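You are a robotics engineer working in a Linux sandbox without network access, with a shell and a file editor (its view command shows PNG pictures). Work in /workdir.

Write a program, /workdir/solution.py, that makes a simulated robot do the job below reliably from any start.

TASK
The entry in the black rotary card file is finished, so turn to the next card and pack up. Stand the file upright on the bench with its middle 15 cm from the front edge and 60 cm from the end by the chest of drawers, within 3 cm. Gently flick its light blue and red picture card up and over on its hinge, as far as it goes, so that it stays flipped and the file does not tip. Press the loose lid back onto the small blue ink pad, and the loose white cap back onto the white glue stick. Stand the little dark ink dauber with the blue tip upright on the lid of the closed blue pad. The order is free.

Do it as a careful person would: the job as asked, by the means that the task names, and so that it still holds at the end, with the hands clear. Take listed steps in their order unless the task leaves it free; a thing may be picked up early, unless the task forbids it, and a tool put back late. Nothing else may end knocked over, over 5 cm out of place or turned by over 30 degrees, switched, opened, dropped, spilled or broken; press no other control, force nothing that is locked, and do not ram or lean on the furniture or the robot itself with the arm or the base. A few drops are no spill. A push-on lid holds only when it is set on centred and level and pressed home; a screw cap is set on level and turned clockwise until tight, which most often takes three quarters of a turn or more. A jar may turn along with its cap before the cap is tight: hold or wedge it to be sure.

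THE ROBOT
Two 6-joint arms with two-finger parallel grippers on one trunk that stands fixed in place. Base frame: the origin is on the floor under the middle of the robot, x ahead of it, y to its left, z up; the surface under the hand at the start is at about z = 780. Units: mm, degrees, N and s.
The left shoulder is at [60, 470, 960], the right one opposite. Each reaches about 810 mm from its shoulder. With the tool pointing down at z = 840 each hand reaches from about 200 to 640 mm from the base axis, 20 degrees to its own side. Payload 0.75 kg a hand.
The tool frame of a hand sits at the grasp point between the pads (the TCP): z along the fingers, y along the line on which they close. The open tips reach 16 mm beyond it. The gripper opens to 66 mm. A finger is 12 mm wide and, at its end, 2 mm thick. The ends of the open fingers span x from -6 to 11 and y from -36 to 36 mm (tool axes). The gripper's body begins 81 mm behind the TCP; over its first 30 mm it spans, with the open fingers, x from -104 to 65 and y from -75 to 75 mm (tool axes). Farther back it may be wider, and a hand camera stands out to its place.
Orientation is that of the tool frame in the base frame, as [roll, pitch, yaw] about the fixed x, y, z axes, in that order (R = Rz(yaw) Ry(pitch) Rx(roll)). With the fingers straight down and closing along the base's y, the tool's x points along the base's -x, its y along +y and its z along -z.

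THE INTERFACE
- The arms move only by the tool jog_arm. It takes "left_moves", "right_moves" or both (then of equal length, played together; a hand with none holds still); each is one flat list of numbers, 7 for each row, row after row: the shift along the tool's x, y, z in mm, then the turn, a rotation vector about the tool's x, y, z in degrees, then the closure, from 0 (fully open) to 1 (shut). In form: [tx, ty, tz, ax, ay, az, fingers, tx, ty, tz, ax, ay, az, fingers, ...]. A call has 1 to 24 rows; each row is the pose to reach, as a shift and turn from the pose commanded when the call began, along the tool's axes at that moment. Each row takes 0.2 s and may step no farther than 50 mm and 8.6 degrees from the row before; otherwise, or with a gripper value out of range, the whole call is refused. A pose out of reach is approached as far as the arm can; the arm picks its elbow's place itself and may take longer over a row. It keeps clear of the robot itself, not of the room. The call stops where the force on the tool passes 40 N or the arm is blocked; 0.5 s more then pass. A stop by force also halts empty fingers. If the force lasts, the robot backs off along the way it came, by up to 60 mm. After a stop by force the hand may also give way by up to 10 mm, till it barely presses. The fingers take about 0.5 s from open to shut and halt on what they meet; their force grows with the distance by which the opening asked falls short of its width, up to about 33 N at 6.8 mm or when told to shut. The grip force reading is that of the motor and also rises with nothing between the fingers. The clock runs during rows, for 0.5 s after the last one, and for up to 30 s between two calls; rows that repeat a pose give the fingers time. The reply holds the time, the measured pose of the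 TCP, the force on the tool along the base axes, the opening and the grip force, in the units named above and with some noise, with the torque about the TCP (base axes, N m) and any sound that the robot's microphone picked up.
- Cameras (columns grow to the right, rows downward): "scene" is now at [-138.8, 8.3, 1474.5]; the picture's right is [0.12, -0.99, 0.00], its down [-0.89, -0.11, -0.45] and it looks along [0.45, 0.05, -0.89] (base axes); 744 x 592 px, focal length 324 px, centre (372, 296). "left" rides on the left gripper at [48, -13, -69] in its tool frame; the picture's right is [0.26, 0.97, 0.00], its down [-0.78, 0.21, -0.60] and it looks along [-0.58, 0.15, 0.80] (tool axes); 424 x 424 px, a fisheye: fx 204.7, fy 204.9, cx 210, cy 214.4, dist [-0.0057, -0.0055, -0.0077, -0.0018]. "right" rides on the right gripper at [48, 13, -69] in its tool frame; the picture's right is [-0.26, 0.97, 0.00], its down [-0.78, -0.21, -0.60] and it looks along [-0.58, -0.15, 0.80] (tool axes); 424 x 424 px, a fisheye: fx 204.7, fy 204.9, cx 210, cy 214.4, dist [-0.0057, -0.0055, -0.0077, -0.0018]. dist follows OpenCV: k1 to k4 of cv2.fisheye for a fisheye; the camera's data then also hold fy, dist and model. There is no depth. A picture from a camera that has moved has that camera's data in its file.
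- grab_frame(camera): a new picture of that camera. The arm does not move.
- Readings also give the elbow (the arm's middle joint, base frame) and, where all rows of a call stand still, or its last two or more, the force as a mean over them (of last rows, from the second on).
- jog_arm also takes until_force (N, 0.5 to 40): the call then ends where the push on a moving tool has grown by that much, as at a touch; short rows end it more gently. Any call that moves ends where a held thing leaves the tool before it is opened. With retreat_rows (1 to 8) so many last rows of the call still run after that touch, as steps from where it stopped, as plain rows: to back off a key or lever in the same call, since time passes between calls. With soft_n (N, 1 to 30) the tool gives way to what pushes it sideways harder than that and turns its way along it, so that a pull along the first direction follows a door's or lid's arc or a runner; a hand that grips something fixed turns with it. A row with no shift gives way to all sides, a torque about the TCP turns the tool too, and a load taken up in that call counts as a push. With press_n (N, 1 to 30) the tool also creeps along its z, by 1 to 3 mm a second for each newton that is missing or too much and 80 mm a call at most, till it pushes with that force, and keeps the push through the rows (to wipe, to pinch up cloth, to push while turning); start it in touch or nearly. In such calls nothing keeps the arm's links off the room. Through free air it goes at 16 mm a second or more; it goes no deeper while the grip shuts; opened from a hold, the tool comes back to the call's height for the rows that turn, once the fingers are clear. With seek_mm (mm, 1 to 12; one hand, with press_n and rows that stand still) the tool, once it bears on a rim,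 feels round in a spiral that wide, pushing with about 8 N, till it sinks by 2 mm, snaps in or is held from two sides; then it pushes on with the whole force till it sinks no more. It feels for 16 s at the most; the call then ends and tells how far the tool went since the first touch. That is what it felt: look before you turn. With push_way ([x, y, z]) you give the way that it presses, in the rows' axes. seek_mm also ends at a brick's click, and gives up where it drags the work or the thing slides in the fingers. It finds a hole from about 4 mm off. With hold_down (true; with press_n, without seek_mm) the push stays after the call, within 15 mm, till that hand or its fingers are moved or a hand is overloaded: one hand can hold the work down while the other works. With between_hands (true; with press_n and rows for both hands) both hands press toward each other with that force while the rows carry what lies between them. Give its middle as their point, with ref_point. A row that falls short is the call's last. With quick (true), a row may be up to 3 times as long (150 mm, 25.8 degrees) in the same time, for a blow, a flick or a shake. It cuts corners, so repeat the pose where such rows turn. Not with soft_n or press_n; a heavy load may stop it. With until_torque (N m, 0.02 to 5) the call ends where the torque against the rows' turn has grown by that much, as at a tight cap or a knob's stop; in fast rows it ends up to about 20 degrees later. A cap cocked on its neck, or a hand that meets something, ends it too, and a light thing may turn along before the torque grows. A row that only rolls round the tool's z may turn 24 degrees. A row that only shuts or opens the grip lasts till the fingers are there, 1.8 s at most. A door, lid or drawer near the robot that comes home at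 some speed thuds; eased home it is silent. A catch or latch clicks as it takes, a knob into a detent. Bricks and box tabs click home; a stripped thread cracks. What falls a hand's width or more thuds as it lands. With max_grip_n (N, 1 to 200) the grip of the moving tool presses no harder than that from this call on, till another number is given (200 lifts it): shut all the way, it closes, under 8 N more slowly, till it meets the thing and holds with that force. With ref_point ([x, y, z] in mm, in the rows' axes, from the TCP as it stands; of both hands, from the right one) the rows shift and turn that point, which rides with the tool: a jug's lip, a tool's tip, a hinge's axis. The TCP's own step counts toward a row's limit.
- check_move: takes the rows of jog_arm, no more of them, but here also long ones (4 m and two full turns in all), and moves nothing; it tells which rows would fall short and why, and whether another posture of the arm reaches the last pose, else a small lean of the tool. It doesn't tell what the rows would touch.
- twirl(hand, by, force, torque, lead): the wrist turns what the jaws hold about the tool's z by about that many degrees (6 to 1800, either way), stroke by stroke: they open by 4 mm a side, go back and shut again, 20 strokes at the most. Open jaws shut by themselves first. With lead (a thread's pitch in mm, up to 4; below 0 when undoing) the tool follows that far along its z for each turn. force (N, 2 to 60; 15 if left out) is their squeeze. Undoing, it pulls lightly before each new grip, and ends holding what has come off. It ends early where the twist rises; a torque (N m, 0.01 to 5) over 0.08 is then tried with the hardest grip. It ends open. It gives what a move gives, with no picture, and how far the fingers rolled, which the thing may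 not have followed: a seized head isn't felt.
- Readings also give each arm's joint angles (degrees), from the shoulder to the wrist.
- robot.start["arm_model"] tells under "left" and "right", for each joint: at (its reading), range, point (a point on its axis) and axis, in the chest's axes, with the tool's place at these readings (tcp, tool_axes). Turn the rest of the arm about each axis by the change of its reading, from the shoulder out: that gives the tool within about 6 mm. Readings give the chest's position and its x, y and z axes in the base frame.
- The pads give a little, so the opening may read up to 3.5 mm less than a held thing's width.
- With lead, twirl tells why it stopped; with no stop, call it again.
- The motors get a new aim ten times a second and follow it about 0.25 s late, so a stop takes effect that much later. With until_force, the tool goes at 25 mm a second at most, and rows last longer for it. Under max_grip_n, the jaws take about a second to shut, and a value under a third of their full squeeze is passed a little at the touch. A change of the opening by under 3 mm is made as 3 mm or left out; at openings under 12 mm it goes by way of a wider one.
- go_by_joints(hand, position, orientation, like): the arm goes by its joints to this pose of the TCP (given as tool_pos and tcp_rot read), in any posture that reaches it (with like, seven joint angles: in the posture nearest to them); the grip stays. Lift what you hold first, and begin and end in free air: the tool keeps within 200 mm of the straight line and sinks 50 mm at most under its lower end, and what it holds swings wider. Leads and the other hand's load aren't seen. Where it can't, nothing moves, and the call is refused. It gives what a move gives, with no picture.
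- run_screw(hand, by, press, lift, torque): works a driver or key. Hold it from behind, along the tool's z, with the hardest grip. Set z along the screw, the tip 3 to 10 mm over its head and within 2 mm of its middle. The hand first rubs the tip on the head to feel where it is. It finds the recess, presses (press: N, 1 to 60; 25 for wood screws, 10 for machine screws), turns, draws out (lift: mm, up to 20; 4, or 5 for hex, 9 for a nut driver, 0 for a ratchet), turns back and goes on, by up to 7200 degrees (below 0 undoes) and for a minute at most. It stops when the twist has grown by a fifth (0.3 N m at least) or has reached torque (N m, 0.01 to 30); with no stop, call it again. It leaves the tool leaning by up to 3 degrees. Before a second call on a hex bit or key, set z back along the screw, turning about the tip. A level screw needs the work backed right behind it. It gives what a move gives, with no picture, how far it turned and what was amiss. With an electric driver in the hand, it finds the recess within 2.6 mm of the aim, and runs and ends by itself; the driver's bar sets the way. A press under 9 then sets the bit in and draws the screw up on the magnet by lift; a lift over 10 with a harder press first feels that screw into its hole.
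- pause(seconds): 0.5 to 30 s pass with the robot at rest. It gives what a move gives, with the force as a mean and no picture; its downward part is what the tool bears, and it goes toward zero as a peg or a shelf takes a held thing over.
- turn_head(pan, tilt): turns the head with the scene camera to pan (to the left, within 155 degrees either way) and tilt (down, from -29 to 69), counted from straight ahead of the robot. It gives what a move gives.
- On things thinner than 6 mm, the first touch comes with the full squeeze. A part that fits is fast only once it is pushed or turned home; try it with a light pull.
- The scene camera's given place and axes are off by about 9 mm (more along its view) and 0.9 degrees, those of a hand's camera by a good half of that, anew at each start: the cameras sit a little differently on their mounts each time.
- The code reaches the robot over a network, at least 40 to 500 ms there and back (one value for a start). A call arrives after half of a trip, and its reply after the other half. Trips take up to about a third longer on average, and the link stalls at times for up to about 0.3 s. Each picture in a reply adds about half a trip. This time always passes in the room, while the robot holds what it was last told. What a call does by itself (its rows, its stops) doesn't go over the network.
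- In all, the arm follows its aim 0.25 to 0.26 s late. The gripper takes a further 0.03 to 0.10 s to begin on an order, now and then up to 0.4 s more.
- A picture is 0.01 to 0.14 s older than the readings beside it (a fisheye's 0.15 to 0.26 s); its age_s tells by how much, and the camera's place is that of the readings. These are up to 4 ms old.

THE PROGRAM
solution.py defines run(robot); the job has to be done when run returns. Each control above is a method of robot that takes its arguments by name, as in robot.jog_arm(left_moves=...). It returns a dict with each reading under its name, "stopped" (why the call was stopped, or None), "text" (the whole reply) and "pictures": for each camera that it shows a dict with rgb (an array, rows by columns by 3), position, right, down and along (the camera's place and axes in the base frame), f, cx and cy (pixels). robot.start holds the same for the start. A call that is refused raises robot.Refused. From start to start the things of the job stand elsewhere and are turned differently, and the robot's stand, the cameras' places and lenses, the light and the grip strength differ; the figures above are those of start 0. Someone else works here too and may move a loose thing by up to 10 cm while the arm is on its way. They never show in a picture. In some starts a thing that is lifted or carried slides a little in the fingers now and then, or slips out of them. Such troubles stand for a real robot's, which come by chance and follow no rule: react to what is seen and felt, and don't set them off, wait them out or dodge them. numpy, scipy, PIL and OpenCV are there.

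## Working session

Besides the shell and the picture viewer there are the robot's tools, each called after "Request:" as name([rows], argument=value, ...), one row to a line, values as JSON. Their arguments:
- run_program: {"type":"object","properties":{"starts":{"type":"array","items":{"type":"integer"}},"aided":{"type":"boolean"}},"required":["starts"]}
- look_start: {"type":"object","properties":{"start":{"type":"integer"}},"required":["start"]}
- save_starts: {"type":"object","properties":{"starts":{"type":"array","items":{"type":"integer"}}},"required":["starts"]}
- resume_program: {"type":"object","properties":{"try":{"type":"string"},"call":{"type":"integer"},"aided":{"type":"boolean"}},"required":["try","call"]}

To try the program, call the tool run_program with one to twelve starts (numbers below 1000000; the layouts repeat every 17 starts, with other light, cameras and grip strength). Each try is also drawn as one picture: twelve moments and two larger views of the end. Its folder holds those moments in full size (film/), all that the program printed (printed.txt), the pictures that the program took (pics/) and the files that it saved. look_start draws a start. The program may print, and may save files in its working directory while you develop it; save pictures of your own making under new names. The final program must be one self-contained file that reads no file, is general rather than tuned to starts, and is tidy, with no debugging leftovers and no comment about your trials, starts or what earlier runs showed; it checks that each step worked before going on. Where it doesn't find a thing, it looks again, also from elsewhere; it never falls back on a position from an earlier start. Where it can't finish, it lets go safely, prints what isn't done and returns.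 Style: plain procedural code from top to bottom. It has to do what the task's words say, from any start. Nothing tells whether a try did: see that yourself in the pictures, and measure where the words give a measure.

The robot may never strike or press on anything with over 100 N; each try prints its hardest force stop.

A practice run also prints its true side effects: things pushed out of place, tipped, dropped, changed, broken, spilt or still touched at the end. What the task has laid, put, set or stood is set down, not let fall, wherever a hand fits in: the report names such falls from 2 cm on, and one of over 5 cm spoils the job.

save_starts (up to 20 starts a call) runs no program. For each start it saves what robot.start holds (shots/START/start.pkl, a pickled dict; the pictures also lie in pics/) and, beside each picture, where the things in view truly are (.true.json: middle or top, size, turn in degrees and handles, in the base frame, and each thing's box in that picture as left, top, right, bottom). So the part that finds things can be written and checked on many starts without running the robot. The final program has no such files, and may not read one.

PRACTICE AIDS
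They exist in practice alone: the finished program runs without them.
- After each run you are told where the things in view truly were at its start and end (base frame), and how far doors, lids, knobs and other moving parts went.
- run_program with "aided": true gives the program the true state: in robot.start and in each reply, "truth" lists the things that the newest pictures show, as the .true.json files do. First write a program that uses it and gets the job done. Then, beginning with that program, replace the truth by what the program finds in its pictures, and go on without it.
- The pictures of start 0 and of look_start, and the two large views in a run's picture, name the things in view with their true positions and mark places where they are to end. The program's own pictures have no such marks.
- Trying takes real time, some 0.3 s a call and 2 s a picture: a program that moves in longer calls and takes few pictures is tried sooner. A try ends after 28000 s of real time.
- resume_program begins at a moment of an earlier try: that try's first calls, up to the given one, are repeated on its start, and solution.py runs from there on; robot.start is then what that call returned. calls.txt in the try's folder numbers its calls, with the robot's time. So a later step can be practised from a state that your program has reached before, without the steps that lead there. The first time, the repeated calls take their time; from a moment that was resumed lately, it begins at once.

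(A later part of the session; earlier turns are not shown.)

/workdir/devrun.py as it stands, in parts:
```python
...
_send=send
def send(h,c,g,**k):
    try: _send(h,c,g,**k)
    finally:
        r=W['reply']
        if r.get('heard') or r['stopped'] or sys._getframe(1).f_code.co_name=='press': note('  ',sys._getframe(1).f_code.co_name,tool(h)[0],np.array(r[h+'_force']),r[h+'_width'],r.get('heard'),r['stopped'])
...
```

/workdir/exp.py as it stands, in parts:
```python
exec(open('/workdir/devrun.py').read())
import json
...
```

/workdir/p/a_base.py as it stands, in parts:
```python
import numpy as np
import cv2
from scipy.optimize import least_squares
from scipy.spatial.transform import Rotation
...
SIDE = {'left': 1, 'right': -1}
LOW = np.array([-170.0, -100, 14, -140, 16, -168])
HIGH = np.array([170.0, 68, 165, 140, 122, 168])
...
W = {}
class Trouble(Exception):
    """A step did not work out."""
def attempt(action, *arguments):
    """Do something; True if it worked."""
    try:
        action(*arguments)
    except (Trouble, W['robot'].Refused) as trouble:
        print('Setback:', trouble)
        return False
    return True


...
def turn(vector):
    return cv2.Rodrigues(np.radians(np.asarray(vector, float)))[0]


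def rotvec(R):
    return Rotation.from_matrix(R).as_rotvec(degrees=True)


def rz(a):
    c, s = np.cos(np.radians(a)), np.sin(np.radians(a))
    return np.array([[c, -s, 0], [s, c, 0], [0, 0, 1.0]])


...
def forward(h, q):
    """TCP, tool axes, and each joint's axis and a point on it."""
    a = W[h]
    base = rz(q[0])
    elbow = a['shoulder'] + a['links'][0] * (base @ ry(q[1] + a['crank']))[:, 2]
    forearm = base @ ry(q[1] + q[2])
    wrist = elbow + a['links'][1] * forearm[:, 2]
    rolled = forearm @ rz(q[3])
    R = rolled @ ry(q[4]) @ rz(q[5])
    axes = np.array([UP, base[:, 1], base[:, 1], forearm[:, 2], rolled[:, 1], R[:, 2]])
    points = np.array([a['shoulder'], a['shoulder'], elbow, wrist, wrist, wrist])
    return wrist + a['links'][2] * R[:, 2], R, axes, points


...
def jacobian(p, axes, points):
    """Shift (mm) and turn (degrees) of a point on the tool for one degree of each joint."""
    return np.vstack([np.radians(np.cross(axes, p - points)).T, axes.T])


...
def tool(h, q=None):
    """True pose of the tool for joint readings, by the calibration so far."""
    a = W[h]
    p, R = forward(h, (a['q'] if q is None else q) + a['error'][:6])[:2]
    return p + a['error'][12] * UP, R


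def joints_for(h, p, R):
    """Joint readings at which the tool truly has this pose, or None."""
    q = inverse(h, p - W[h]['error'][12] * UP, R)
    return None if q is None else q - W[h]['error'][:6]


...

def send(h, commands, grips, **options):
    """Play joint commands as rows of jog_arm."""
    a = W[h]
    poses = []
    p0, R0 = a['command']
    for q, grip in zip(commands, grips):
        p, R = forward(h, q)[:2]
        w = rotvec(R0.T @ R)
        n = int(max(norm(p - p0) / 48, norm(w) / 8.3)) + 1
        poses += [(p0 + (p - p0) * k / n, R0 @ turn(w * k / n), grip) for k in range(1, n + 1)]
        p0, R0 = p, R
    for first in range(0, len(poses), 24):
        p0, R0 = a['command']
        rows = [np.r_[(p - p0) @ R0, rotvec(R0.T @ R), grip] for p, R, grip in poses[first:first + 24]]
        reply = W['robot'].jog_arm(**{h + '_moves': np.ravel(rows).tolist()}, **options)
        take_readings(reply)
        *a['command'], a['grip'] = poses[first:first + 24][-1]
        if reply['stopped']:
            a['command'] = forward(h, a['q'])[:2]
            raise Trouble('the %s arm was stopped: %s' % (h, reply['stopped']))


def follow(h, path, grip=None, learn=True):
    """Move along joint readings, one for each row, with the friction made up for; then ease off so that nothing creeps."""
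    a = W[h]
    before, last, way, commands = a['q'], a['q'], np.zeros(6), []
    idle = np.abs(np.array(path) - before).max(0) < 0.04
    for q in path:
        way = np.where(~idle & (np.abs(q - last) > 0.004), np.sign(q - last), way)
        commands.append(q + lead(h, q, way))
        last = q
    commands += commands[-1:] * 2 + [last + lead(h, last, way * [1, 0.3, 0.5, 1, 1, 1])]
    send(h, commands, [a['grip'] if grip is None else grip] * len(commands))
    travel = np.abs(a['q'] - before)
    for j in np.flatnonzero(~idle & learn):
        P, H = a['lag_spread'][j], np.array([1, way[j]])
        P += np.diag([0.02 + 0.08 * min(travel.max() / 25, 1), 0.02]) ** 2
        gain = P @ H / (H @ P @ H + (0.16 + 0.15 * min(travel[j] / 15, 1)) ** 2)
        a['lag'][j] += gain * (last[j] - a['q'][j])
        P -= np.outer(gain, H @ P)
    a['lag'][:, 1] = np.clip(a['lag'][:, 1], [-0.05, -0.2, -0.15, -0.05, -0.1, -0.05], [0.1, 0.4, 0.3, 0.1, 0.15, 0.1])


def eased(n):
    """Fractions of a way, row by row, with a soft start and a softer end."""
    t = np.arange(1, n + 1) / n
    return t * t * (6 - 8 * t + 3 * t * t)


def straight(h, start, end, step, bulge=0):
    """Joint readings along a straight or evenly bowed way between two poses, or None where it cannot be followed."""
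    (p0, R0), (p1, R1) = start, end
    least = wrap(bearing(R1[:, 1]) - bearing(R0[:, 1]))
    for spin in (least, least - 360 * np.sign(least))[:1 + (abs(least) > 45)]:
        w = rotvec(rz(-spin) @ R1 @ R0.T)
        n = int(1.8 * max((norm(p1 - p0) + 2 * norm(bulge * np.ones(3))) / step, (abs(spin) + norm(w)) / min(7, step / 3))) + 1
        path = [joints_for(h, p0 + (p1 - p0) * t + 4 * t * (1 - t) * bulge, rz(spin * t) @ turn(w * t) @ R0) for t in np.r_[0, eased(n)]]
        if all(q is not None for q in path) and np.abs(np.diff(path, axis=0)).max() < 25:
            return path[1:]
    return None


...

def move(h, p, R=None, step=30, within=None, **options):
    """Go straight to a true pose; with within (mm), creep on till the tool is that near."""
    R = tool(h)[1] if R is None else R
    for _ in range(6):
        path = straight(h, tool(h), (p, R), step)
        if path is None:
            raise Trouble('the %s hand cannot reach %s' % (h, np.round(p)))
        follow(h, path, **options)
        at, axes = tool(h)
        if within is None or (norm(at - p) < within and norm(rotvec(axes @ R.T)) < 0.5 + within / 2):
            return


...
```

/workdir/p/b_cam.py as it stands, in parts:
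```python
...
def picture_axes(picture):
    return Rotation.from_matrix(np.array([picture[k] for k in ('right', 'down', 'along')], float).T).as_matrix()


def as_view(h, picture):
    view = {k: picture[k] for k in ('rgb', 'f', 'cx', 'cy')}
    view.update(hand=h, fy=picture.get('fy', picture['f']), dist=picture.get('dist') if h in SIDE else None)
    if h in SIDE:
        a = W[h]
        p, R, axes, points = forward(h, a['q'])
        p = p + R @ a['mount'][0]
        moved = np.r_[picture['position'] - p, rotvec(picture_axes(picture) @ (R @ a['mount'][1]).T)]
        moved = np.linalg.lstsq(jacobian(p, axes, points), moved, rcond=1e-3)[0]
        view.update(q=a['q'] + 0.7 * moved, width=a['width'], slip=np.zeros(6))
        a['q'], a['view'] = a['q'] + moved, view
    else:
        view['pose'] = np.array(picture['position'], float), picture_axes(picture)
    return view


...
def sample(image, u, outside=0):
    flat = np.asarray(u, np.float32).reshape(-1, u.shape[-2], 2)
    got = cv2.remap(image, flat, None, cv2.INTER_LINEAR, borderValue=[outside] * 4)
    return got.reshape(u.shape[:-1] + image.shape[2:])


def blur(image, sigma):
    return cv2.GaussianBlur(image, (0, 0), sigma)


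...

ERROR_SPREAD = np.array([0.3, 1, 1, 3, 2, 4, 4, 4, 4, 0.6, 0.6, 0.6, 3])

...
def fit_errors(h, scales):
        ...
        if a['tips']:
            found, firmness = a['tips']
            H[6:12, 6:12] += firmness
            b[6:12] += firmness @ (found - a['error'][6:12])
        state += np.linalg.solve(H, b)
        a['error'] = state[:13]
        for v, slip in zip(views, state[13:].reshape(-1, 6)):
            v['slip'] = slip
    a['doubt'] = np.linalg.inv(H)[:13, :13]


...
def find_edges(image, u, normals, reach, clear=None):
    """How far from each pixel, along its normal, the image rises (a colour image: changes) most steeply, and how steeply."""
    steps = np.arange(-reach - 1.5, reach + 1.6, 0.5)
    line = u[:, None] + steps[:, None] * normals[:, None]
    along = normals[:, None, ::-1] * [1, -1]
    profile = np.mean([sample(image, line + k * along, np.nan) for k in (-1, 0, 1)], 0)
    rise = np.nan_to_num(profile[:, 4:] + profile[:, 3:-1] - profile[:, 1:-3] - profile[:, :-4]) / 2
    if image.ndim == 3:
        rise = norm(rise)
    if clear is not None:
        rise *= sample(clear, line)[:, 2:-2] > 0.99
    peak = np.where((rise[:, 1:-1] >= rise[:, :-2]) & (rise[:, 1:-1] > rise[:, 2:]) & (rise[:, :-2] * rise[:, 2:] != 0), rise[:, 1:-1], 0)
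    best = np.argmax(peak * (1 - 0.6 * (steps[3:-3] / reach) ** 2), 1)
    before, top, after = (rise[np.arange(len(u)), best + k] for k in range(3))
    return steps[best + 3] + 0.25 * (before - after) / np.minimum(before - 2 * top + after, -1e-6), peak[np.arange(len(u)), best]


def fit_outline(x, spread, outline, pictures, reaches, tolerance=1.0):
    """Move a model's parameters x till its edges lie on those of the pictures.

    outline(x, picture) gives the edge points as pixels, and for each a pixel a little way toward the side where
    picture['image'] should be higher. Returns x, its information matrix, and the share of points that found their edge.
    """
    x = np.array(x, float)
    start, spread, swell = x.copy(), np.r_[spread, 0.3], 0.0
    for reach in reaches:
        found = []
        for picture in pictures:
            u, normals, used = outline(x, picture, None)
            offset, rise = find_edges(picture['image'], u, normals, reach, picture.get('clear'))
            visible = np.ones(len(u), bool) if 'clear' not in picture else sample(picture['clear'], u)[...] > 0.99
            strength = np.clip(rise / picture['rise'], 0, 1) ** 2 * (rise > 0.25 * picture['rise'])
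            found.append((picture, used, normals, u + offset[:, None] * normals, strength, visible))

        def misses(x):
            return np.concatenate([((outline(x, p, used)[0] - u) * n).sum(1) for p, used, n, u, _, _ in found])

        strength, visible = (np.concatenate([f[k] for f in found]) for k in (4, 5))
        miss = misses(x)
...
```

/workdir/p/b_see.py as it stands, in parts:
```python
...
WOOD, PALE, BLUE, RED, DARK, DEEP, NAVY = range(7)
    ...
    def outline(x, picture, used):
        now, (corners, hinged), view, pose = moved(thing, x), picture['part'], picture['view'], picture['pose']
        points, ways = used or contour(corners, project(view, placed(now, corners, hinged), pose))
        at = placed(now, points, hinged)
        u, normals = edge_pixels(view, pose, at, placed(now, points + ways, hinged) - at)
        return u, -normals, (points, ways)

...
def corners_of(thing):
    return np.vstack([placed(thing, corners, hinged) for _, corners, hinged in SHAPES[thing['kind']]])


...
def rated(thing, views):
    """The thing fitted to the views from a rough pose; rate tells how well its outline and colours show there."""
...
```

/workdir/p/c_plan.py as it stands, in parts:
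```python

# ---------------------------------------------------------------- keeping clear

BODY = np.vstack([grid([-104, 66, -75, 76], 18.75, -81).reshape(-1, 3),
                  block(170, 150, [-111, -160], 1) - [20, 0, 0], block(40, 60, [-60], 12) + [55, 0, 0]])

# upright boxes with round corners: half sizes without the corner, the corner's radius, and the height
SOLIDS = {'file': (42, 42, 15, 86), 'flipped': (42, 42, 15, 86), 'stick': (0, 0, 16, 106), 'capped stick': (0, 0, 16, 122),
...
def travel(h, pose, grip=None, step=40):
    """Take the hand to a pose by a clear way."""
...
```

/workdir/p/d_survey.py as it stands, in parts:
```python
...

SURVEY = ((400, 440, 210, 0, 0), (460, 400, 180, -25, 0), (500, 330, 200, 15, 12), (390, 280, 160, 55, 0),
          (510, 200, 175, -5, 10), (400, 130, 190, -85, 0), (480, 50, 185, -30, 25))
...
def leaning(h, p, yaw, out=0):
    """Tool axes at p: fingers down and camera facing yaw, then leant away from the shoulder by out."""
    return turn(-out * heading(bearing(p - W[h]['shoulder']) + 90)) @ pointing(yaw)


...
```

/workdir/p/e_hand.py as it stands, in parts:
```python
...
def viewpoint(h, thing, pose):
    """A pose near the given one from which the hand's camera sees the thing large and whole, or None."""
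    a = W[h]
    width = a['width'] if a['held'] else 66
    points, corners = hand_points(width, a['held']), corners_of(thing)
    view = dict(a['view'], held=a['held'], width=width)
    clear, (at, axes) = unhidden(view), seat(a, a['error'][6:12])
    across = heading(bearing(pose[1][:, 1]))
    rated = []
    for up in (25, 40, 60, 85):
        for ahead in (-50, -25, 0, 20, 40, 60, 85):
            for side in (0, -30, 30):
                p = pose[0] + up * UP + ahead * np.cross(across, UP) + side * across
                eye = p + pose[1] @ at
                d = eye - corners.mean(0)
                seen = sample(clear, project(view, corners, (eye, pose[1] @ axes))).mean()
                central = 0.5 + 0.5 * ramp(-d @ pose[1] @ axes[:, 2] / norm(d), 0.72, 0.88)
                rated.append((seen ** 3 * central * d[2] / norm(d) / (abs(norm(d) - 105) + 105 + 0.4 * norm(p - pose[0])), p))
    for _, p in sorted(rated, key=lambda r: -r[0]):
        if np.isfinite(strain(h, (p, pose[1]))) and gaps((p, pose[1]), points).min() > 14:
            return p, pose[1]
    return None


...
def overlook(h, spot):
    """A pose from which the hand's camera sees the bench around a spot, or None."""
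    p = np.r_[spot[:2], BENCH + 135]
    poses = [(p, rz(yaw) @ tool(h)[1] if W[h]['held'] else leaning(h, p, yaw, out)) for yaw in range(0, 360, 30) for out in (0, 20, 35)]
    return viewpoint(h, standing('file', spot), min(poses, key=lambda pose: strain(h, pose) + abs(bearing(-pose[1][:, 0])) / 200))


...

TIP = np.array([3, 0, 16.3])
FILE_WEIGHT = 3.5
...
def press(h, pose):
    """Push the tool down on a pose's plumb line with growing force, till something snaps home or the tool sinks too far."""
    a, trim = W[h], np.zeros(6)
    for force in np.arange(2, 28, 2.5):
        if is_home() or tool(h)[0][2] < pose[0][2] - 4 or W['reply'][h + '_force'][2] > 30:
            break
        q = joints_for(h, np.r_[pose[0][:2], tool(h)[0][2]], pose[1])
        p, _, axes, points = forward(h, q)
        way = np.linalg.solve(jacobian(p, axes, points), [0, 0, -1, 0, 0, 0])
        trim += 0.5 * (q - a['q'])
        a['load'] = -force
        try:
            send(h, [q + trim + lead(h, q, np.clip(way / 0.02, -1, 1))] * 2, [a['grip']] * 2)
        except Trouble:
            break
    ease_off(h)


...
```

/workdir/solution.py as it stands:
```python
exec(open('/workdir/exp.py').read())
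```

```bash
cd /workdir; cat p/b_see.py; awk 'length>135{print FILENAME":"FNR": "length}' p/*.py
```

```text
# ---------------------------------------------------------------- what the pictures show

WOOD, PALE, BLUE, RED, DARK, DEEP, NAVY = range(7)


def ramp(x, low, high):
    return np.clip((x - low) / (high - low), 0, 1)


def finger_sections(width, depths):
    """Corners of both fingers' cross sections at these distances from the tips: [finger, section, corner, xyz]."""
    d = np.array(depths, float)[:, None]
    x = np.array([-2, -2, 7.9, 7.9]) + d * [-0.36, -0.36, 0.2, 0.2]
    y = width / 2 + np.array([0, 2, 2, 0]) + d * [0.1, 0.44, 0.44, 0.1]
    return np.array([np.stack([x, s * y, 16.3 - d + 0 * x], -1) for s in (-1, 1)])


def cover(mask, u):
    cv2.fillConvexPoly(mask, cv2.convexHull(np.round(u).reshape(-1, 2).astype(np.int32)), 0)


def unhidden(view):
    """Pixels that are inside the lens's circle and not hidden by the fingers or what they hold."""
    mask = in_lens(view).astype(np.uint8)
    if view['hand'] in SIDE:
        a = W[view['hand']]
        sections = finger_sections(view['width'], np.linspace(0, 90, 10))
        sections[:, 4:, 1:3, 0] += 12
        for finger in project(view, sections, seat(a, a['error'][6:12])):
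            for k in range(len(finger) - 1):
                cover(mask, finger[k:k + 2])
        if view.get('held'):
            cover(mask, project(view, corners_of(view['held']), seat(a, a['error'][6:12])))
    return cv2.erode(mask, np.ones((7, 7), np.uint8)).astype(np.float32)


def read_colours(view):
    """Each pixel's colour against that of the wood around it, and its share in the colours that tell the things apart."""
    if 'shares' not in view:
        level = np.log(blur(view['rgb'].astype(np.float32), 0.6) + 4)
        wood = wood_mask(view) > 0
        usual = around = np.median(level[wood] if wood.any() else level.reshape(-1, 3), 0)
        for sigma in (40, 16):
            r, g, b = np.moveaxis(level - around, 2, 0)
            like = (wood & (np.abs(b - r) < 0.25) & (np.abs(g) < 0.6)).astype(np.float32)
            around = (blur(level * like[..., None], sigma) + 0.02 * around) / (blur(like, sigma)[..., None] + 0.02)
        r, g, b = np.moveaxis(level - around, 2, 0)
        dark, blue, cool = ramp(np.minimum(-g, 0.95 - b), 0.55, 0.85), ramp(b - r, 0.9, 1.3), ramp(b - r, 0.15, 0.35)
        red = ramp(r - g, 0.08, 0.22)
        lit = np.stack([(1 - cool) * (1 - red), cool * (1 - blue), blue, red], -1) * (1 - dark[..., None])
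        lit[..., BLUE] = np.maximum(lit[..., BLUE], ramp(b - r, 1.1, 1.4) * ramp(g, -1.3, -1))
        deep = np.maximum(dark, blue * ramp(-g, 0.25, 0.5))
        view['shares'] = np.dstack([lit, dark, deep, deep * blue]).astype(np.float32)
        view['level'], view['clear'] = level - usual, unhidden(view)
    return view['shares']


def from_above(views, points):
    """Mean colour shares of points in the room, nearer views counting more, and how well each point is seen."""
    total, seen = 0, 0
    for view in views:
        shares = read_colours(view)
        p, R = camera(view)
        d = points - p.astype(np.float32)
        u = pixels(view, d @ R.astype(np.float32))
        far = norm(d)
        weight = sample(view['clear'], u) * ramp(-d[..., 2] / far, 0.4, 0.7) * (view['f'] / far) ** 2
        total = total + np.stack([sample(shares[..., k], u) for k in range(7)], -1) * weight[..., None]
        seen = seen + weight
    return total / (seen[..., None] + 1e-6), seen


def bench_edges(views):
    """The bench's front edge and its right end, each as the bearing of its inward normal and its offset along that."""
    points = grid([120, 640, -800, 800], 2, BENCH)
    steps = np.zeros((2,) + points.shape[:2])
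    for view in views:
        wood = read_colours(view)[..., WOOD]
        p, R = camera(view)
        u = project(view, points)
        light, clear = sample(view['level'][..., 1], u), sample(view['clear'], u) * (norm(points - p) < 2 * (p[2] - BENCH))
        wood = sample(wood * ramp(view['level'][..., 1], -0.8, -0.5), u)
        for k in (0, 1):
            rise = ramp(np.roll(light, -1, k) - np.roll(light, 1, k), 0.05, 0.45)
            steps[k] += rise * np.roll(wood, -3, k) * np.roll(clear, -4, k) * np.roll(clear, 4, k)
    edges = []
    for k, part in enumerate((points[..., 0] < 450, points[..., 1] < -250)):
        part = part & (steps[k] > 0)
        best = 0, 0, 0
        for angle in 90 * k + np.arange(-10, 10, 0.1):
            votes = np.histogram(points[part] @ heading(angle), 2000, (-1000, 1000), weights=steps[k][part])[0]
            votes = np.convolve(votes, [1, 2, 3, 2, 1], 'same') / 4.5
            best = max(best, (votes.max(), angle, votes.argmax() - 999.5))
        edges.append(best)
    return edges


# colour, height, inner and outer radius, share from which it counts, share that is usual
PATTERNS = {
    'file': ((RED, 67, 0, 9, 0.1, 0.5), (BLUE, 67, 18, 42, 0.03, 0.1), (DARK, 60, 35, 65, 0.1, 0.25)),
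    'flipped': ((RED, 71, 0, 9, 0.1, 0.5), (BLUE, 71, 18, 42, 0.03, 0.1), (DARK, 60, 25, 55, 0.08, 0.2)),
    'stick': ((PALE, 103, 0, 11, 0.3, 0.8), (PALE, 80, 0, 11, 0.3, 0.8), (PALE, 55, 0, 11, 0.2, 0.7), (-PALE, 103, 22, 30, 0.3, 0.75)),
    'capped stick': ((PALE, 120, 0, 14, 0.3, 0.8), (PALE, 90, 0, 12, 0.3, 0.8), (PALE, 55, 0, 11, 0.2, 0.7), (-PALE, 120, 24, 32, 0.3, 0.75)),
    'cap': ((PALE, 34, 0, 14, 0.4, 0.9), (PALE, 17, 0, 12, 0.4, 0.9), (-PALE, 25, 25, 32, 0.4, 0.85), (WOOD, 25, 25, 32, 0.2, 0.6)),
    'pad': ((BLUE, 13, 0, 12, 0.6, 0.95), (-BLUE, 13, 25, 32, 0.6, 0.95), (PALE, 8, 15, 27, 0.05, 0.2), (WOOD, 5, 33, 40, 0.2, 0.6)),
    'lid': ((BLUE, 11, 0, 13, 0.2, 0.55), (-BLUE, 11, 26, 32, 0.6, 0.95), (PALE, 11, 15, 27, 0.05, 0.2), (WOOD, 5, 33, 40, 0.2, 0.6)),
    'dauber': ((DEEP, 24, 0, 6, 0.3, 0.85), (DEEP, 12, 0, 6, 0.3, 0.85), (NAVY, 26, 0, 6, 0.05, 0.4), (-DEEP, 18, 18, 26, 0.6, 0.95))}


def pattern_map(kind, views, box, floor=BENCH, step=2.5):
    """How well the colours about each point of a box fit a thing that stands there."""
    margin, score, layers = 70, 1, {}
    box = np.add(box, [-margin, margin, -margin, margin])
    for colour, z, inner, outer, least, usual in PATTERNS[kind]:
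        if z not in layers:
            layers[z] = from_above(views, grid(box, step, floor + z))
        shares, seen = layers[z]
        n = int(outer / step) + 1
        radius = np.hypot(*np.mgrid[-n:n + 1, -n:n + 1]) * step
        ring = ((radius >= inner) & (radius <= outer)).astype(np.float32)
        seen = ramp(seen, 0, 0.05)
        known = cv2.filter2D(seen, -1, ring / ring.sum())
        share = cv2.filter2D(shares[..., abs(colour)] * seen, -1, ring / ring.sum()) / np.maximum(known, 1e-3)
        share = 1 - share if colour < 0 else share
        score = score * ramp(known, 0.3, 0.6) * ramp(share, least, usual) * (0.9 + 0.1 * share)
    n = int(margin / step)
    return score[n:-n, n:-n], grid(box, step, floor)[n:-n, n:-n]


# ---------------------------------------------------------------- the things' shapes

def rings(*sizes):
    """Level circles, each given by radius and height."""
    return np.array([np.r_[r * heading(a)[:2], z] for r, z in sizes for a in range(0, 360, 10)])


def block(length, width, heights, corner=1.0):
    """Level rectangles with rounded corners."""
    return np.array([[np.sign(c) * (length / 2 - corner) + corner * c, np.sign(s) * (width / 2 - corner) + corner * s, z]
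                     for z in heights for c, s, _ in map(heading, np.arange(15, 360, 30))])


def knob(side):
    return rings((20.4, side * 46.2), (20.4, side * 56.7))[:, ::-1] + AXLE


def patch(x0, x1, r0, r1):
    """A rectangle on the picture card, along the axle and out from it."""
    return np.array([[x, -r, 0] for x in (x0, x1) for r in (r0, r1)])


AXLE = np.array([0, 0, 60.0])

# weights of the red, green and blue levels, and the step that is usual at an edge
COOLER, BLUER, PALER, DARKER, REDDER = (
    ((-1, 0, 1), 0.2), ((-1, 0, 1), 0.6), ((0, 0, 1), 0.2), ((-0.5, -0.5, 0), 0.65), ((1, -1, 0), 0.25))

# convex parts of each thing: how it stands out from what lies around it, its corners, and whether it is on the hinge
FELT = block(35.7, 22.7, [9.5, 12.4], 0.3)
KNOBS = (DARKER, knob(1), 0), (DARKER, knob(-1), 0)
SHAPES = {
    'lid': ((BLUER, block(36.9, 25.6, [10.3], 2.5), 0), (COOLER, block(46.4, 33.3, [0, 10.3]), 0)),
    'pad': ((BLUER, FELT, 0), (COOLER, np.vstack([FELT, block(46, 33, [0, 6.8])]), 0)),
    'cap': ((PALER, rings((15.6, 33.3)), 0), (COOLER, rings((15.6, 33.3), (15.6, 0)), 0)),
    'stick': ((PALER, rings((10.7, 105.6)), 0), (COOLER, rings((10.7, 105.6), (12.4, 100), (15.4, 85), (15, 0)), 0)),
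    'capped stick': ((COOLER, rings((15.6, 121.8), (15.6, 88.5), (15, 0)), 0),),
    'dauber': ((DARKER, rings((8.2, 24.6), (8.2, 19), (7.3, 0)), 0),),
    'file': (*KNOBS, (REDDER, patch(0, 33, 25, 49.7), 1), (BLUER, patch(-32.8, 0, 27.7, 49.7), 1)),
    'flipped': (*KNOBS, (REDDER, patch(0, 33, 9.5, 33.5), 1), (BLUER, patch(-32.8, 0, 9.5, 31.5), 1))}

# points of each thing and the colour that shows there
PAINT = {
    'lid': ((BLUE, block(31, 20, [10.3], 3)), (PALE, block(42, 29.5, [10.3], 9))),
    'pad': ((BLUE, block(30, 17, [12.4], 3)), (PALE, block(42, 29, [7], 9))),
    'cap': ((PALE, rings((5, 33.5), (12, 33.5))),),
    'stick': ((PALE, rings((7, 105.6), (7, 80), (7, 50))),),
    'capped stick': ((PALE, rings((11, 121.8), (7, 80), (7, 50))),),
    'dauber': ((DEEP, rings((4, 24), (4, 12))),),
    'file': ((RED, block(27, 18, [68], 6) + [16.5, -36.5, 0]), (BLUE, block(27, 16, [68], 6) + [-16.5, -38, 0]), (DARK, block(106, 20, [62], 5))),
    'flipped': ((RED, block(27, 15, [71], 6) + [16.5, 19.5, 0]), (BLUE, block(27, 13, [70], 6) + [-16.5, 18.5, 0]), (DARK, block(106, 20, [62], 5)))}

# the turn after which a thing looks the same again, the point that its pattern is centred on, and the card's lift
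TURNS = {'file': 360, 'flipped': 360, 'lid': 180, 'pad': 180}
SPOTS = {'file': (16, -37, 0), 'flipped': (16, 19, 0)}
LIFTS = {'file': 12.3, 'flipped': 150.3}


def colour_image(view, weights):
    read_colours(view)
    return view['level'] @ np.array(weights, np.float32)


def moved(thing, x):
    """The thing shifted by x[:3], turned by x[3:6] about its foot or the pivot of its grip, and its card lifted by x[6]."""
    pivot, R = thing.get('pivot', thing['p']), turn(x[3:6])
    return dict(thing, p=pivot + R @ (thing['p'] - pivot) + x[:3], R=R @ thing['R'], lift=thing['lift'] + x[6])


def placed(thing, points, hinged=0):
    if hinged:
        points = points @ turn([-thing['lift'], 0, 0]).T + AXLE
    return thing['p'] + points @ thing['R'].T


def contour(corners, u):
    """Points along the outline of corners that show at the pixels u, and the outline's direction at each."""
    hull = cv2.convexHull(u.astype(np.float32), clockwise=False, returnPoints=False).ravel()
    a, b = corners[hull], corners[np.roll(hull, -1)]
    length = np.r_[0, np.cumsum(norm(u[np.roll(hull, -1)] - u[hull]) + 1e-6)]
    n = int(np.clip(length[-1] / 3, 12, 90))
    at = (np.arange(n) + 0.5) / n * length[-1]
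    k = np.searchsorted(length, at) - 1
    way = (b - a)[k]
    return a[k] + way * ((at - length[k]) / np.diff(length)[k])[:, None], way / (norm(way)[:, None] + 1e-9)


def fit_thing(thing, views, spread, reach, any_edge=False):
    """The thing moved till its outline, sought within reach (mm), fits the views; share tells how much of it was found."""
    scale = max(view['f'] / norm(camera(view)[0] - corners_of(thing).mean(0)) for view in views)
    reaches = np.round(np.geomspace(max(3, reach * scale), max(2, 1.3 * scale), 5))
    pictures = [dict(view=view, pose=camera(view), image=colour_image(view, np.eye(3) if any_edge else weights),
                     rise=0.35 if any_edge else rise, clear=view['clear'], part=part)
                for view in views for (weights, rise), *part in SHAPES[thing['kind']]]

    def outline(x, picture, used):
        now, (corners, hinged), view, pose = moved(thing, x), picture['part'], picture['view'], picture['pose']
        points, ways = used or contour(corners, project(view, placed(now, corners, hinged), pose))
        at = placed(now, points, hinged)
        u, normals = edge_pixels(view, pose, at, placed(now, points + ways, hinged) - at)
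        return u, -normals, (points, ways)

    x, _, share = fit_outline(np.zeros(7), spread, outline, pictures, reaches, max(1, 0.7 * scale))
    return dict(moved(thing, x), share=share)


def standing(kind, at, yaw=0, floor=BENCH):
    return dict(kind=kind, p=np.r_[at[:2], floor], R=rz(yaw), lift=LIFTS.get(kind, 0), floor=floor)


def corners_of(thing):
    return np.vstack([placed(thing, corners, hinged) for _, corners, hinged in SHAPES[thing['kind']]])


def best_views(thing, views, most=3):
    """The views that show the thing largest, from above and unhidden."""
    corners, rated = corners_of(thing), []
    for view in views:
        read_colours(view)
        d = camera(view)[0] - corners.mean(0)
        clear = sample(view['clear'], project(view, corners)).mean()
        if clear > 0.6 and d[2] > 0.45 * norm(d):
            rated.append((clear ** 2 * view['f'] * d[2] / (d @ d), view))
    rated.sort(key=lambda r: -r[0])
    return [view for rate, view in rated[:most] if rate > 0.5 * rated[0][0]]


def paint_fit(things, views):
    """How well a thing's colours show at each of several poses."""
    fits = []
    for colour, points in PAINT[things[0]['kind']]:
        shares, seen = from_above(views, np.array([placed(thing, points) for thing in things], np.float32))
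        fits.append(shares[..., colour].sum(1) / np.maximum((seen > 0).sum(1), 0.6 * len(points)))
    return np.mean(fits, 0)


def first_guess(kind, at, floor, views):
    """The pose near a point of its pattern at which the thing's colours fit best."""
    spot = SPOTS.get(kind, (0, 0, 0))
    tried = np.array([[*at[:2], yaw] for yaw in range(0, TURNS.get(kind, 1), 10)])
    for spans in ([], [8, 8, 20], [3, 3, 8]) if kind in TURNS else ([],):
        if spans:
            tried = best + (np.array(list(np.ndindex(5, 5, 5))) / 2 - 1) * spans
        fits = paint_fit([standing(kind, [x, y, 0] - rz(yaw) @ spot, yaw, floor) for x, y, yaw in tried], views)
        best = tried[fits > fits.max() - 0.02].mean(0) if spans else tried[fits.argmax()]
    return standing(kind, [*best[:2], 0] - rz(best[2]) @ spot, best[2], floor)


def lettering(thing, view):
    """How much the blue face of the lid or pad is broken up by white letters."""
    points = placed(thing, grid([-10, 10.1, -5, 5.1], 1, 11))
    return np.diff(np.percentile(sample(colour_image(view, BLUER[0]), project(view, points)), [15, 90]))[0]


# how far a fit may move a thing that stands on something: from a rough pose, and from a good one
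ROUGHLY = [10, 10, 0.8, 0.01, 0.01, 6, 3]
NEARLY = [2, 2, 1.2, 0.01, 0.01, 2, 2]


def guesses(kind, views, box, floor, most=6):
    """Rough poses at the points of a box where a thing's pattern shows best."""
    score, points = pattern_map(kind, views, box, floor)
    score, found = blur(score.astype(np.float32), 1), []
    while len(found) < most and score.max() > 0.2:
        at = points[np.unravel_index(score.argmax(), score.shape)]
        score[norm(points - at) < 20] = 0
        found.append(first_guess(kind, at, floor, views))
    return found


def rated(thing, views):
    """The thing fitted to the views from a rough pose; rate tells how well its outline and colours show there."""
    views = best_views(thing, views)
    if not views:
        return dict(thing, rate=0)
    thing = fit_thing(thing, views, ROUGHLY, 8)
    if thing['kind'] in ('lid', 'pad') and (lettering(thing, views[0]) > 0.15) != (thing['kind'] == 'lid'):
        return dict(thing, rate=0)
    share = (thing['share'] + fit_thing(thing, views, NEARLY, 3, True)['share']) / 2
    return dict(thing, rate=share * paint_fit([thing], views)[0])
p/a_base.py:224: 137
p/b_cam.py:217: 138
p/b_see.py:105: 142
p/b_see.py:181: 146
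p/b_see.py:182: 149
p/e_hand.py:75: 136
```

```bash
cd /workdir; python - <<'EOF'
import re
def sub(f,a,b):
    s=open('p/'+f).read(); assert s.count(a)==1,(f,a,s.count(a)); open('p/'+f,'w').write(s.replace(a,b))
sub('a_base.py',"import numpy as np\nimport cv2\n",'''"""Stand the card file at its place and flip its card, close the glue stick and the ink pad, and stand the dauber on the pad.

Each hand first calibrates itself on the grain of the bench. Things are found by their colours and measured by their outlines,
and each is looked at again from near before it is touched and after it has been let go. Units: mm, degrees, N.
"""
import cv2
import numpy as np
''')
sub('a_base.py',"\nW = {}\n","\n# what is known of the world: the robot, each arm, the bench and the things\nW = {}\n")
sub('a_base.py',"except (Trouble, W['robot'].Refused) as trouble:","except (Trouble, W['robot'].Refused, np.linalg.LinAlgError) as trouble:")
sub('a_base.py',"""    a = W[h]
    before, last, way, commands""","""    if path is None or any(q is None for q in path):
        raise Trouble("the way is out of the %s hand's reach" % h)
    a = W[h]
    before, last, way, commands""")
sub('a_base.py',"""        path = straight(h, tool(h), (p, R), step)
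        if path is None:
            raise Trouble('the %s hand cannot reach %s' % (h, np.round(p)))
        follow(h, path, **options)
""","""        follow(h, straight(h, tool(h), (p, R), step), learn=learn)
""")
sub('a_base.py',"def move(h, p, R=None, step=30, within=None, **options):","def move(h, p, R, step=30, within=None, learn=True):")
sub('a_base.py',"    R = tool(h)[1] if R is None else R\n","")
sub('a_base.py',"def send(h, commands, grips, **options):","def send(h, commands, grip):")
sub('a_base.py',"    for q, grip in zip(commands, grips):\n","    for q in commands:\n")
sub('a_base.py',"R0 @ turn(w * k / n), grip) for k","R0 @ turn(w * k / n)) for k")
sub('a_base.py',"for p, R, grip in poses[first:first + 24]]","for p, R in poses[first:first + 24]]")
sub('a_base.py',"np.ravel(rows).tolist()}, **options)","np.ravel(rows).tolist()})")
sub('a_base.py',"*a['command'], a['grip'] = poses[first:first + 24][-1]","a['command'], a['grip'] = poses[first:first + 24][-1], grip")
sub('a_base.py',"send(h, commands, [a['grip'] if grip is None else grip] * len(commands))\n    travel = np.abs","send(h, commands, a['grip'] if grip is None else grip)\n    gone = np.abs")
sub('a_base.py',"min(travel.max() / 25, 1)","min(gone.max() / 25, 1)")
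sub('a_base.py',"min(travel[j] / 15, 1)","min(gone[j] / 15, 1)")
sub('a_base.py',"""        path = [joints_for(h, p0 + (p1 - p0) * t + 4 * t * (1 - t) * bulge, rz(spin * t) @ turn(w * t) @ R0) for t in np.r_[0, eased(n)]]
""","""        path = [joints_for(h, p0 + (p1 - p0) * t + 4 * t * (1 - t) * bulge, rz(spin * t) @ turn(w * t) @ R0)
                for t in np.r_[0, eased(n)]]
""")
sub('e_hand.py',"np.clip(way / 0.02, -1, 1))] * 2, [a['grip']] * 2)","np.clip(way / 0.02, -1, 1))] * 2, a['grip'])")
sub('b_cam.py',"    a['doubt'] = np.linalg.inv(H)[:13, :13]\n","")
sub('b_cam.py',"""    peak = np.where((rise[:, 1:-1] >= rise[:, :-2]) & (rise[:, 1:-1] > rise[:, 2:]) & (rise[:, :-2] * rise[:, 2:] != 0), rise[:, 1:-1], 0)
""","""    left, middle, right = rise[:, :-2], rise[:, 1:-1], rise[:, 2:]
    peak = np.where((middle >= left) & (middle > right) & (left * right != 0), middle, 0)
""")
sub('b_cam.py',"sample(picture['clear'], u)[...] > 0.99","sample(picture['clear'], u) > 0.99")
sub('b_cam.py',"""    outline(x, picture) gives the edge points as pixels, and for each a pixel a little way toward the side where
    picture['image'] should be higher. Returns x, its information matrix, and the share of points that found their edge.
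""","""    outline(x, picture, used) gives the edge points as pixels, their normals toward the side where picture['image'] should be
    higher, and the model's points that it used. Returns x, its information matrix, and the share of points that found their edge.
""")
sub('b_cam.py',"def fit_outline(x, spread, outline, pictures, reaches, tolerance=1.0):","def fit_outline(x, spread, outline, pictures, reaches, tolerance=1.0):")
sub('b_cam.py',"""        moved = np.r_[picture['position'] - p, rotvec(picture_axes(picture) @ (R @ a['mount'][1]).T)]
        moved = np.linalg.lstsq(jacobian(p, axes, points), moved, rcond=1e-3)[0]
        view.update(q=a['q'] + 0.7 * moved, width=a['width'], slip=np.zeros(6))
        a['q'], a['view'] = a['q'] + moved, view
""","""        miss = np.r_[picture['position'] - p, rotvec(picture_axes(picture) @ (R @ a['mount'][1]).T)]
        crept = np.linalg.lstsq(jacobian(p, axes, points), miss, rcond=1e-3)[0]
        view.update(q=a['q'] + 0.7 * crept, width=a['width'], slip=np.zeros(6))
        a['q'], a['view'] = a['q'] + crept, view
""")
sub('b_see.py',"(PALE, 55, 0, 11, 0.2, 0.7), (-PALE, 120, 24, 32, 0.3, 0.75)),","(PALE, 55, 0, 11, 0.2, 0.7),\n                     (-PALE, 120, 24, 32, 0.3, 0.75)),")
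sub('b_see.py',"[-16.5, -38, 0]), (DARK,","[-16.5, -38, 0]),\n             (DARK,")
sub('b_see.py',"[-16.5, 18.5, 0]), (DARK,","[-16.5, 18.5, 0]),\n                (DARK,")
sub('b_see.py',"usual = around = np.median","usual = local = np.median")
s=open('p/b_see.py').read()
s=s.replace("level - around","level - local").replace("around = (blur(level * like[..., None], sigma) + 0.02 * around)","local = (blur(level * like[..., None], sigma) + 0.02 * local)")
s=s.replace("corners, rated = corners_of(thing), []","corners, ranked = corners_of(thing), []").replace("rated.append((clear","ranked.append((clear").replace("rated.sort(key","ranked.sort(key").replace("in rated[:most] if rate > 0.5 * rated[0][0]]","in ranked[:most] if rate > 0.5 * ranked[0][0]]")
s=s.replace("# colour, height, inner and outer radius, share from which it counts, share that is usual","# rings about each thing: colour (negative: any other), height, inner and outer radius, share from which it counts, usual share")
open('p/b_see.py','w').write(s)
s=open('p/e_hand.py').read()
s=s.replace("    rated = []\n","    ranked = []\n").replace("rated.append((seen","ranked.append((seen").replace("sorted(rated, key","sorted(ranked, key")
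open('p/e_hand.py','w').write(s)
sub('e_hand.py',"""    poses = [(p, rz(yaw) @ tool(h)[1] if W[h]['held'] else leaning(h, p, yaw, out)) for yaw in range(0, 360, 30) for out in (0, 20, 35)]
""","""    poses = [(p, rz(yaw) @ tool(h)[1] if W[h]['held'] else leaning(h, p, yaw, out))
             for yaw in range(0, 360, 30) for out in (0, 20, 35)]
""")
sub('c_plan.py',"\n# ---------------------------------------------------------------- keeping clear\n\n","\n\n# ---------------------------------------------------------------- keeping clear\n\n# points on the gripper's body and its camera, in the tool's frame\n")
sub('d_survey.py',"SURVEY = (","# the left hand's viewpoints, which the right hand mirrors: x, y, height over the bench, yaw, and lean away from the shoulder\nSURVEY = (")
sub('b_cam.py',"ERROR_SPREAD =","# how far each may be off: the six joints, the camera's place and axes on the hand, and the arm's height\nERROR_SPREAD =")
sub('a_base.py',"LOW = np","\n# the joints' ranges as used here, and their stiffness (N mm a degree)\nLOW = np")
sub('e_hand.py',"TIP = np.array([3, 0, 16.3])","# the middle between the fingertips, in the tool's frame\nTIP = np.array([3, 0, 16.3])")
s=open('devrun.py').read()
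s=s.replace("def send(h,c,g,**k):\n    try: _send(h,c,g,**k)","def send(h,c,g):\n    try: _send(h,c,g)")
open('devrun.py','w').write(s)
EOF
cat p/*.py > final.py; python -m pyflakes final.py 2>&1 | head; python -c "
import ast,re
src=open('final.py').read(); t=ast.parse(src)
names=[n.name for n in t.body if isinstance(n,ast.FunctionDef)]+[x.id for n in t.body if isinstance(n,ast.Assign) for tg in n.targets for x in ast.walk(tg) if isinstance(x,ast.Name)]
print([n for n in names if len(re.findall(r'\b'+n+r'\b',src))<2]); print([n for n in set(names) if names.count(n)>1])
import final
"; grep -n "move(h, [^*]" final.py; grep -n "STIFFNESS" final.py;  awk 'length>135{print FNR": "length}' final.py; wc final.py; grep -n -B3 -- "^# ------" final.py | grep -v "^--" | awk -F'[-:]' '{print}' | head -70
```

```text
python3.13: No module named pyflakes
['run']
[]
250:def move(h, p, R, step=30, within=None, learn=True):
18:STIFFNESS = np.array([1200, 2250, 3500, 170, 650, 170.0])
173:    return sag + a['load'] * levers / STIFFNESS + a['lag'][:, 0] + way * (band + a['lag'][:, 1])
 1647 10573 75999 final.py
35-    return True
36-
37-
38:# ---------------------------------------------------------------- geometry
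76-    return rz(yaw) @ ry(180 - tilt)
77-
78-
79:# ---------------------------------------------------------------- the arms
266-        like=np.insert(q * [-s, 1, 1, -s, 1, -s], 2, 0).tolist()))
267-
268-
269:# ---------------------------------------------------------------- cameras
364-    return cv2.erode(mask.astype(np.uint8), np.ones((5, 5), np.uint8))
365-
366-
367:# ---------------------------------------------------------------- calibration of a hand and its camera
467-            v['slip'] = slip
468-
469-
470:# ---------------------------------------------------------------- fitting outlines to pictures
564-    return best[2] > 0.7
565-
566-
567:# ---------------------------------------------------------------- what the pictures show
694-    return score[n:-n, n:-n], grid(box, step, floor)[n:-n, n:-n]
695-
696-
697:# ---------------------------------------------------------------- the things' shapes
879-
880-
881-
882:# ---------------------------------------------------------------- keeping clear
1024-    park('left' if h == 'right' else 'right')
1025-
1026-
1027:# ---------------------------------------------------------------- getting to know the hands, the bench and the things
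1133-            W['things'][name] = thing
1134-
1135-
1136:# ---------------------------------------------------------------- looking at a thing from near
1253-    return norm(thing['p'] - known['p']) < 12 and abs(spin) < 10 and thing['kind'] == known['kind']
1254-
1255-
1256:# ---------------------------------------------------------------- gripping, pressing and letting go
1362-        let_go(h)
1363-
1364-
1365:# ---------------------------------------------------------------- the card file
1465-        raise Trouble('the card did not stay flipped')
1466-
1467-
1468:# ---------------------------------------------------------------- lid, cap and dauber
1614-        raise Trouble('the dauber does not stand on the middle of the lid')
1615-
1616-
1617:# ---------------------------------------------------------------- the job
```

```bash
cd /workdir; python - <<'EOF'
s=open('p/c_plan.py').read(); open('p/c_plan.py','w').write(s[1:])
EOF
cat p/*.py > solution.py; rm final.py; sed -n 876,883p solution.py; python -c "import solution"; mkdir -p old/p022; cp p/*.py old/p022/
```

```text
        return dict(thing, rate=0)
    share = (thing['share'] + fit_thing(thing, views, NEARLY, 3, True)['share']) / 2
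    return dict(thing, rate=share * paint_fit([thing], views)[0])


# ---------------------------------------------------------------- keeping clear

# points on the gripper's body and its camera, in the tool's frame
```

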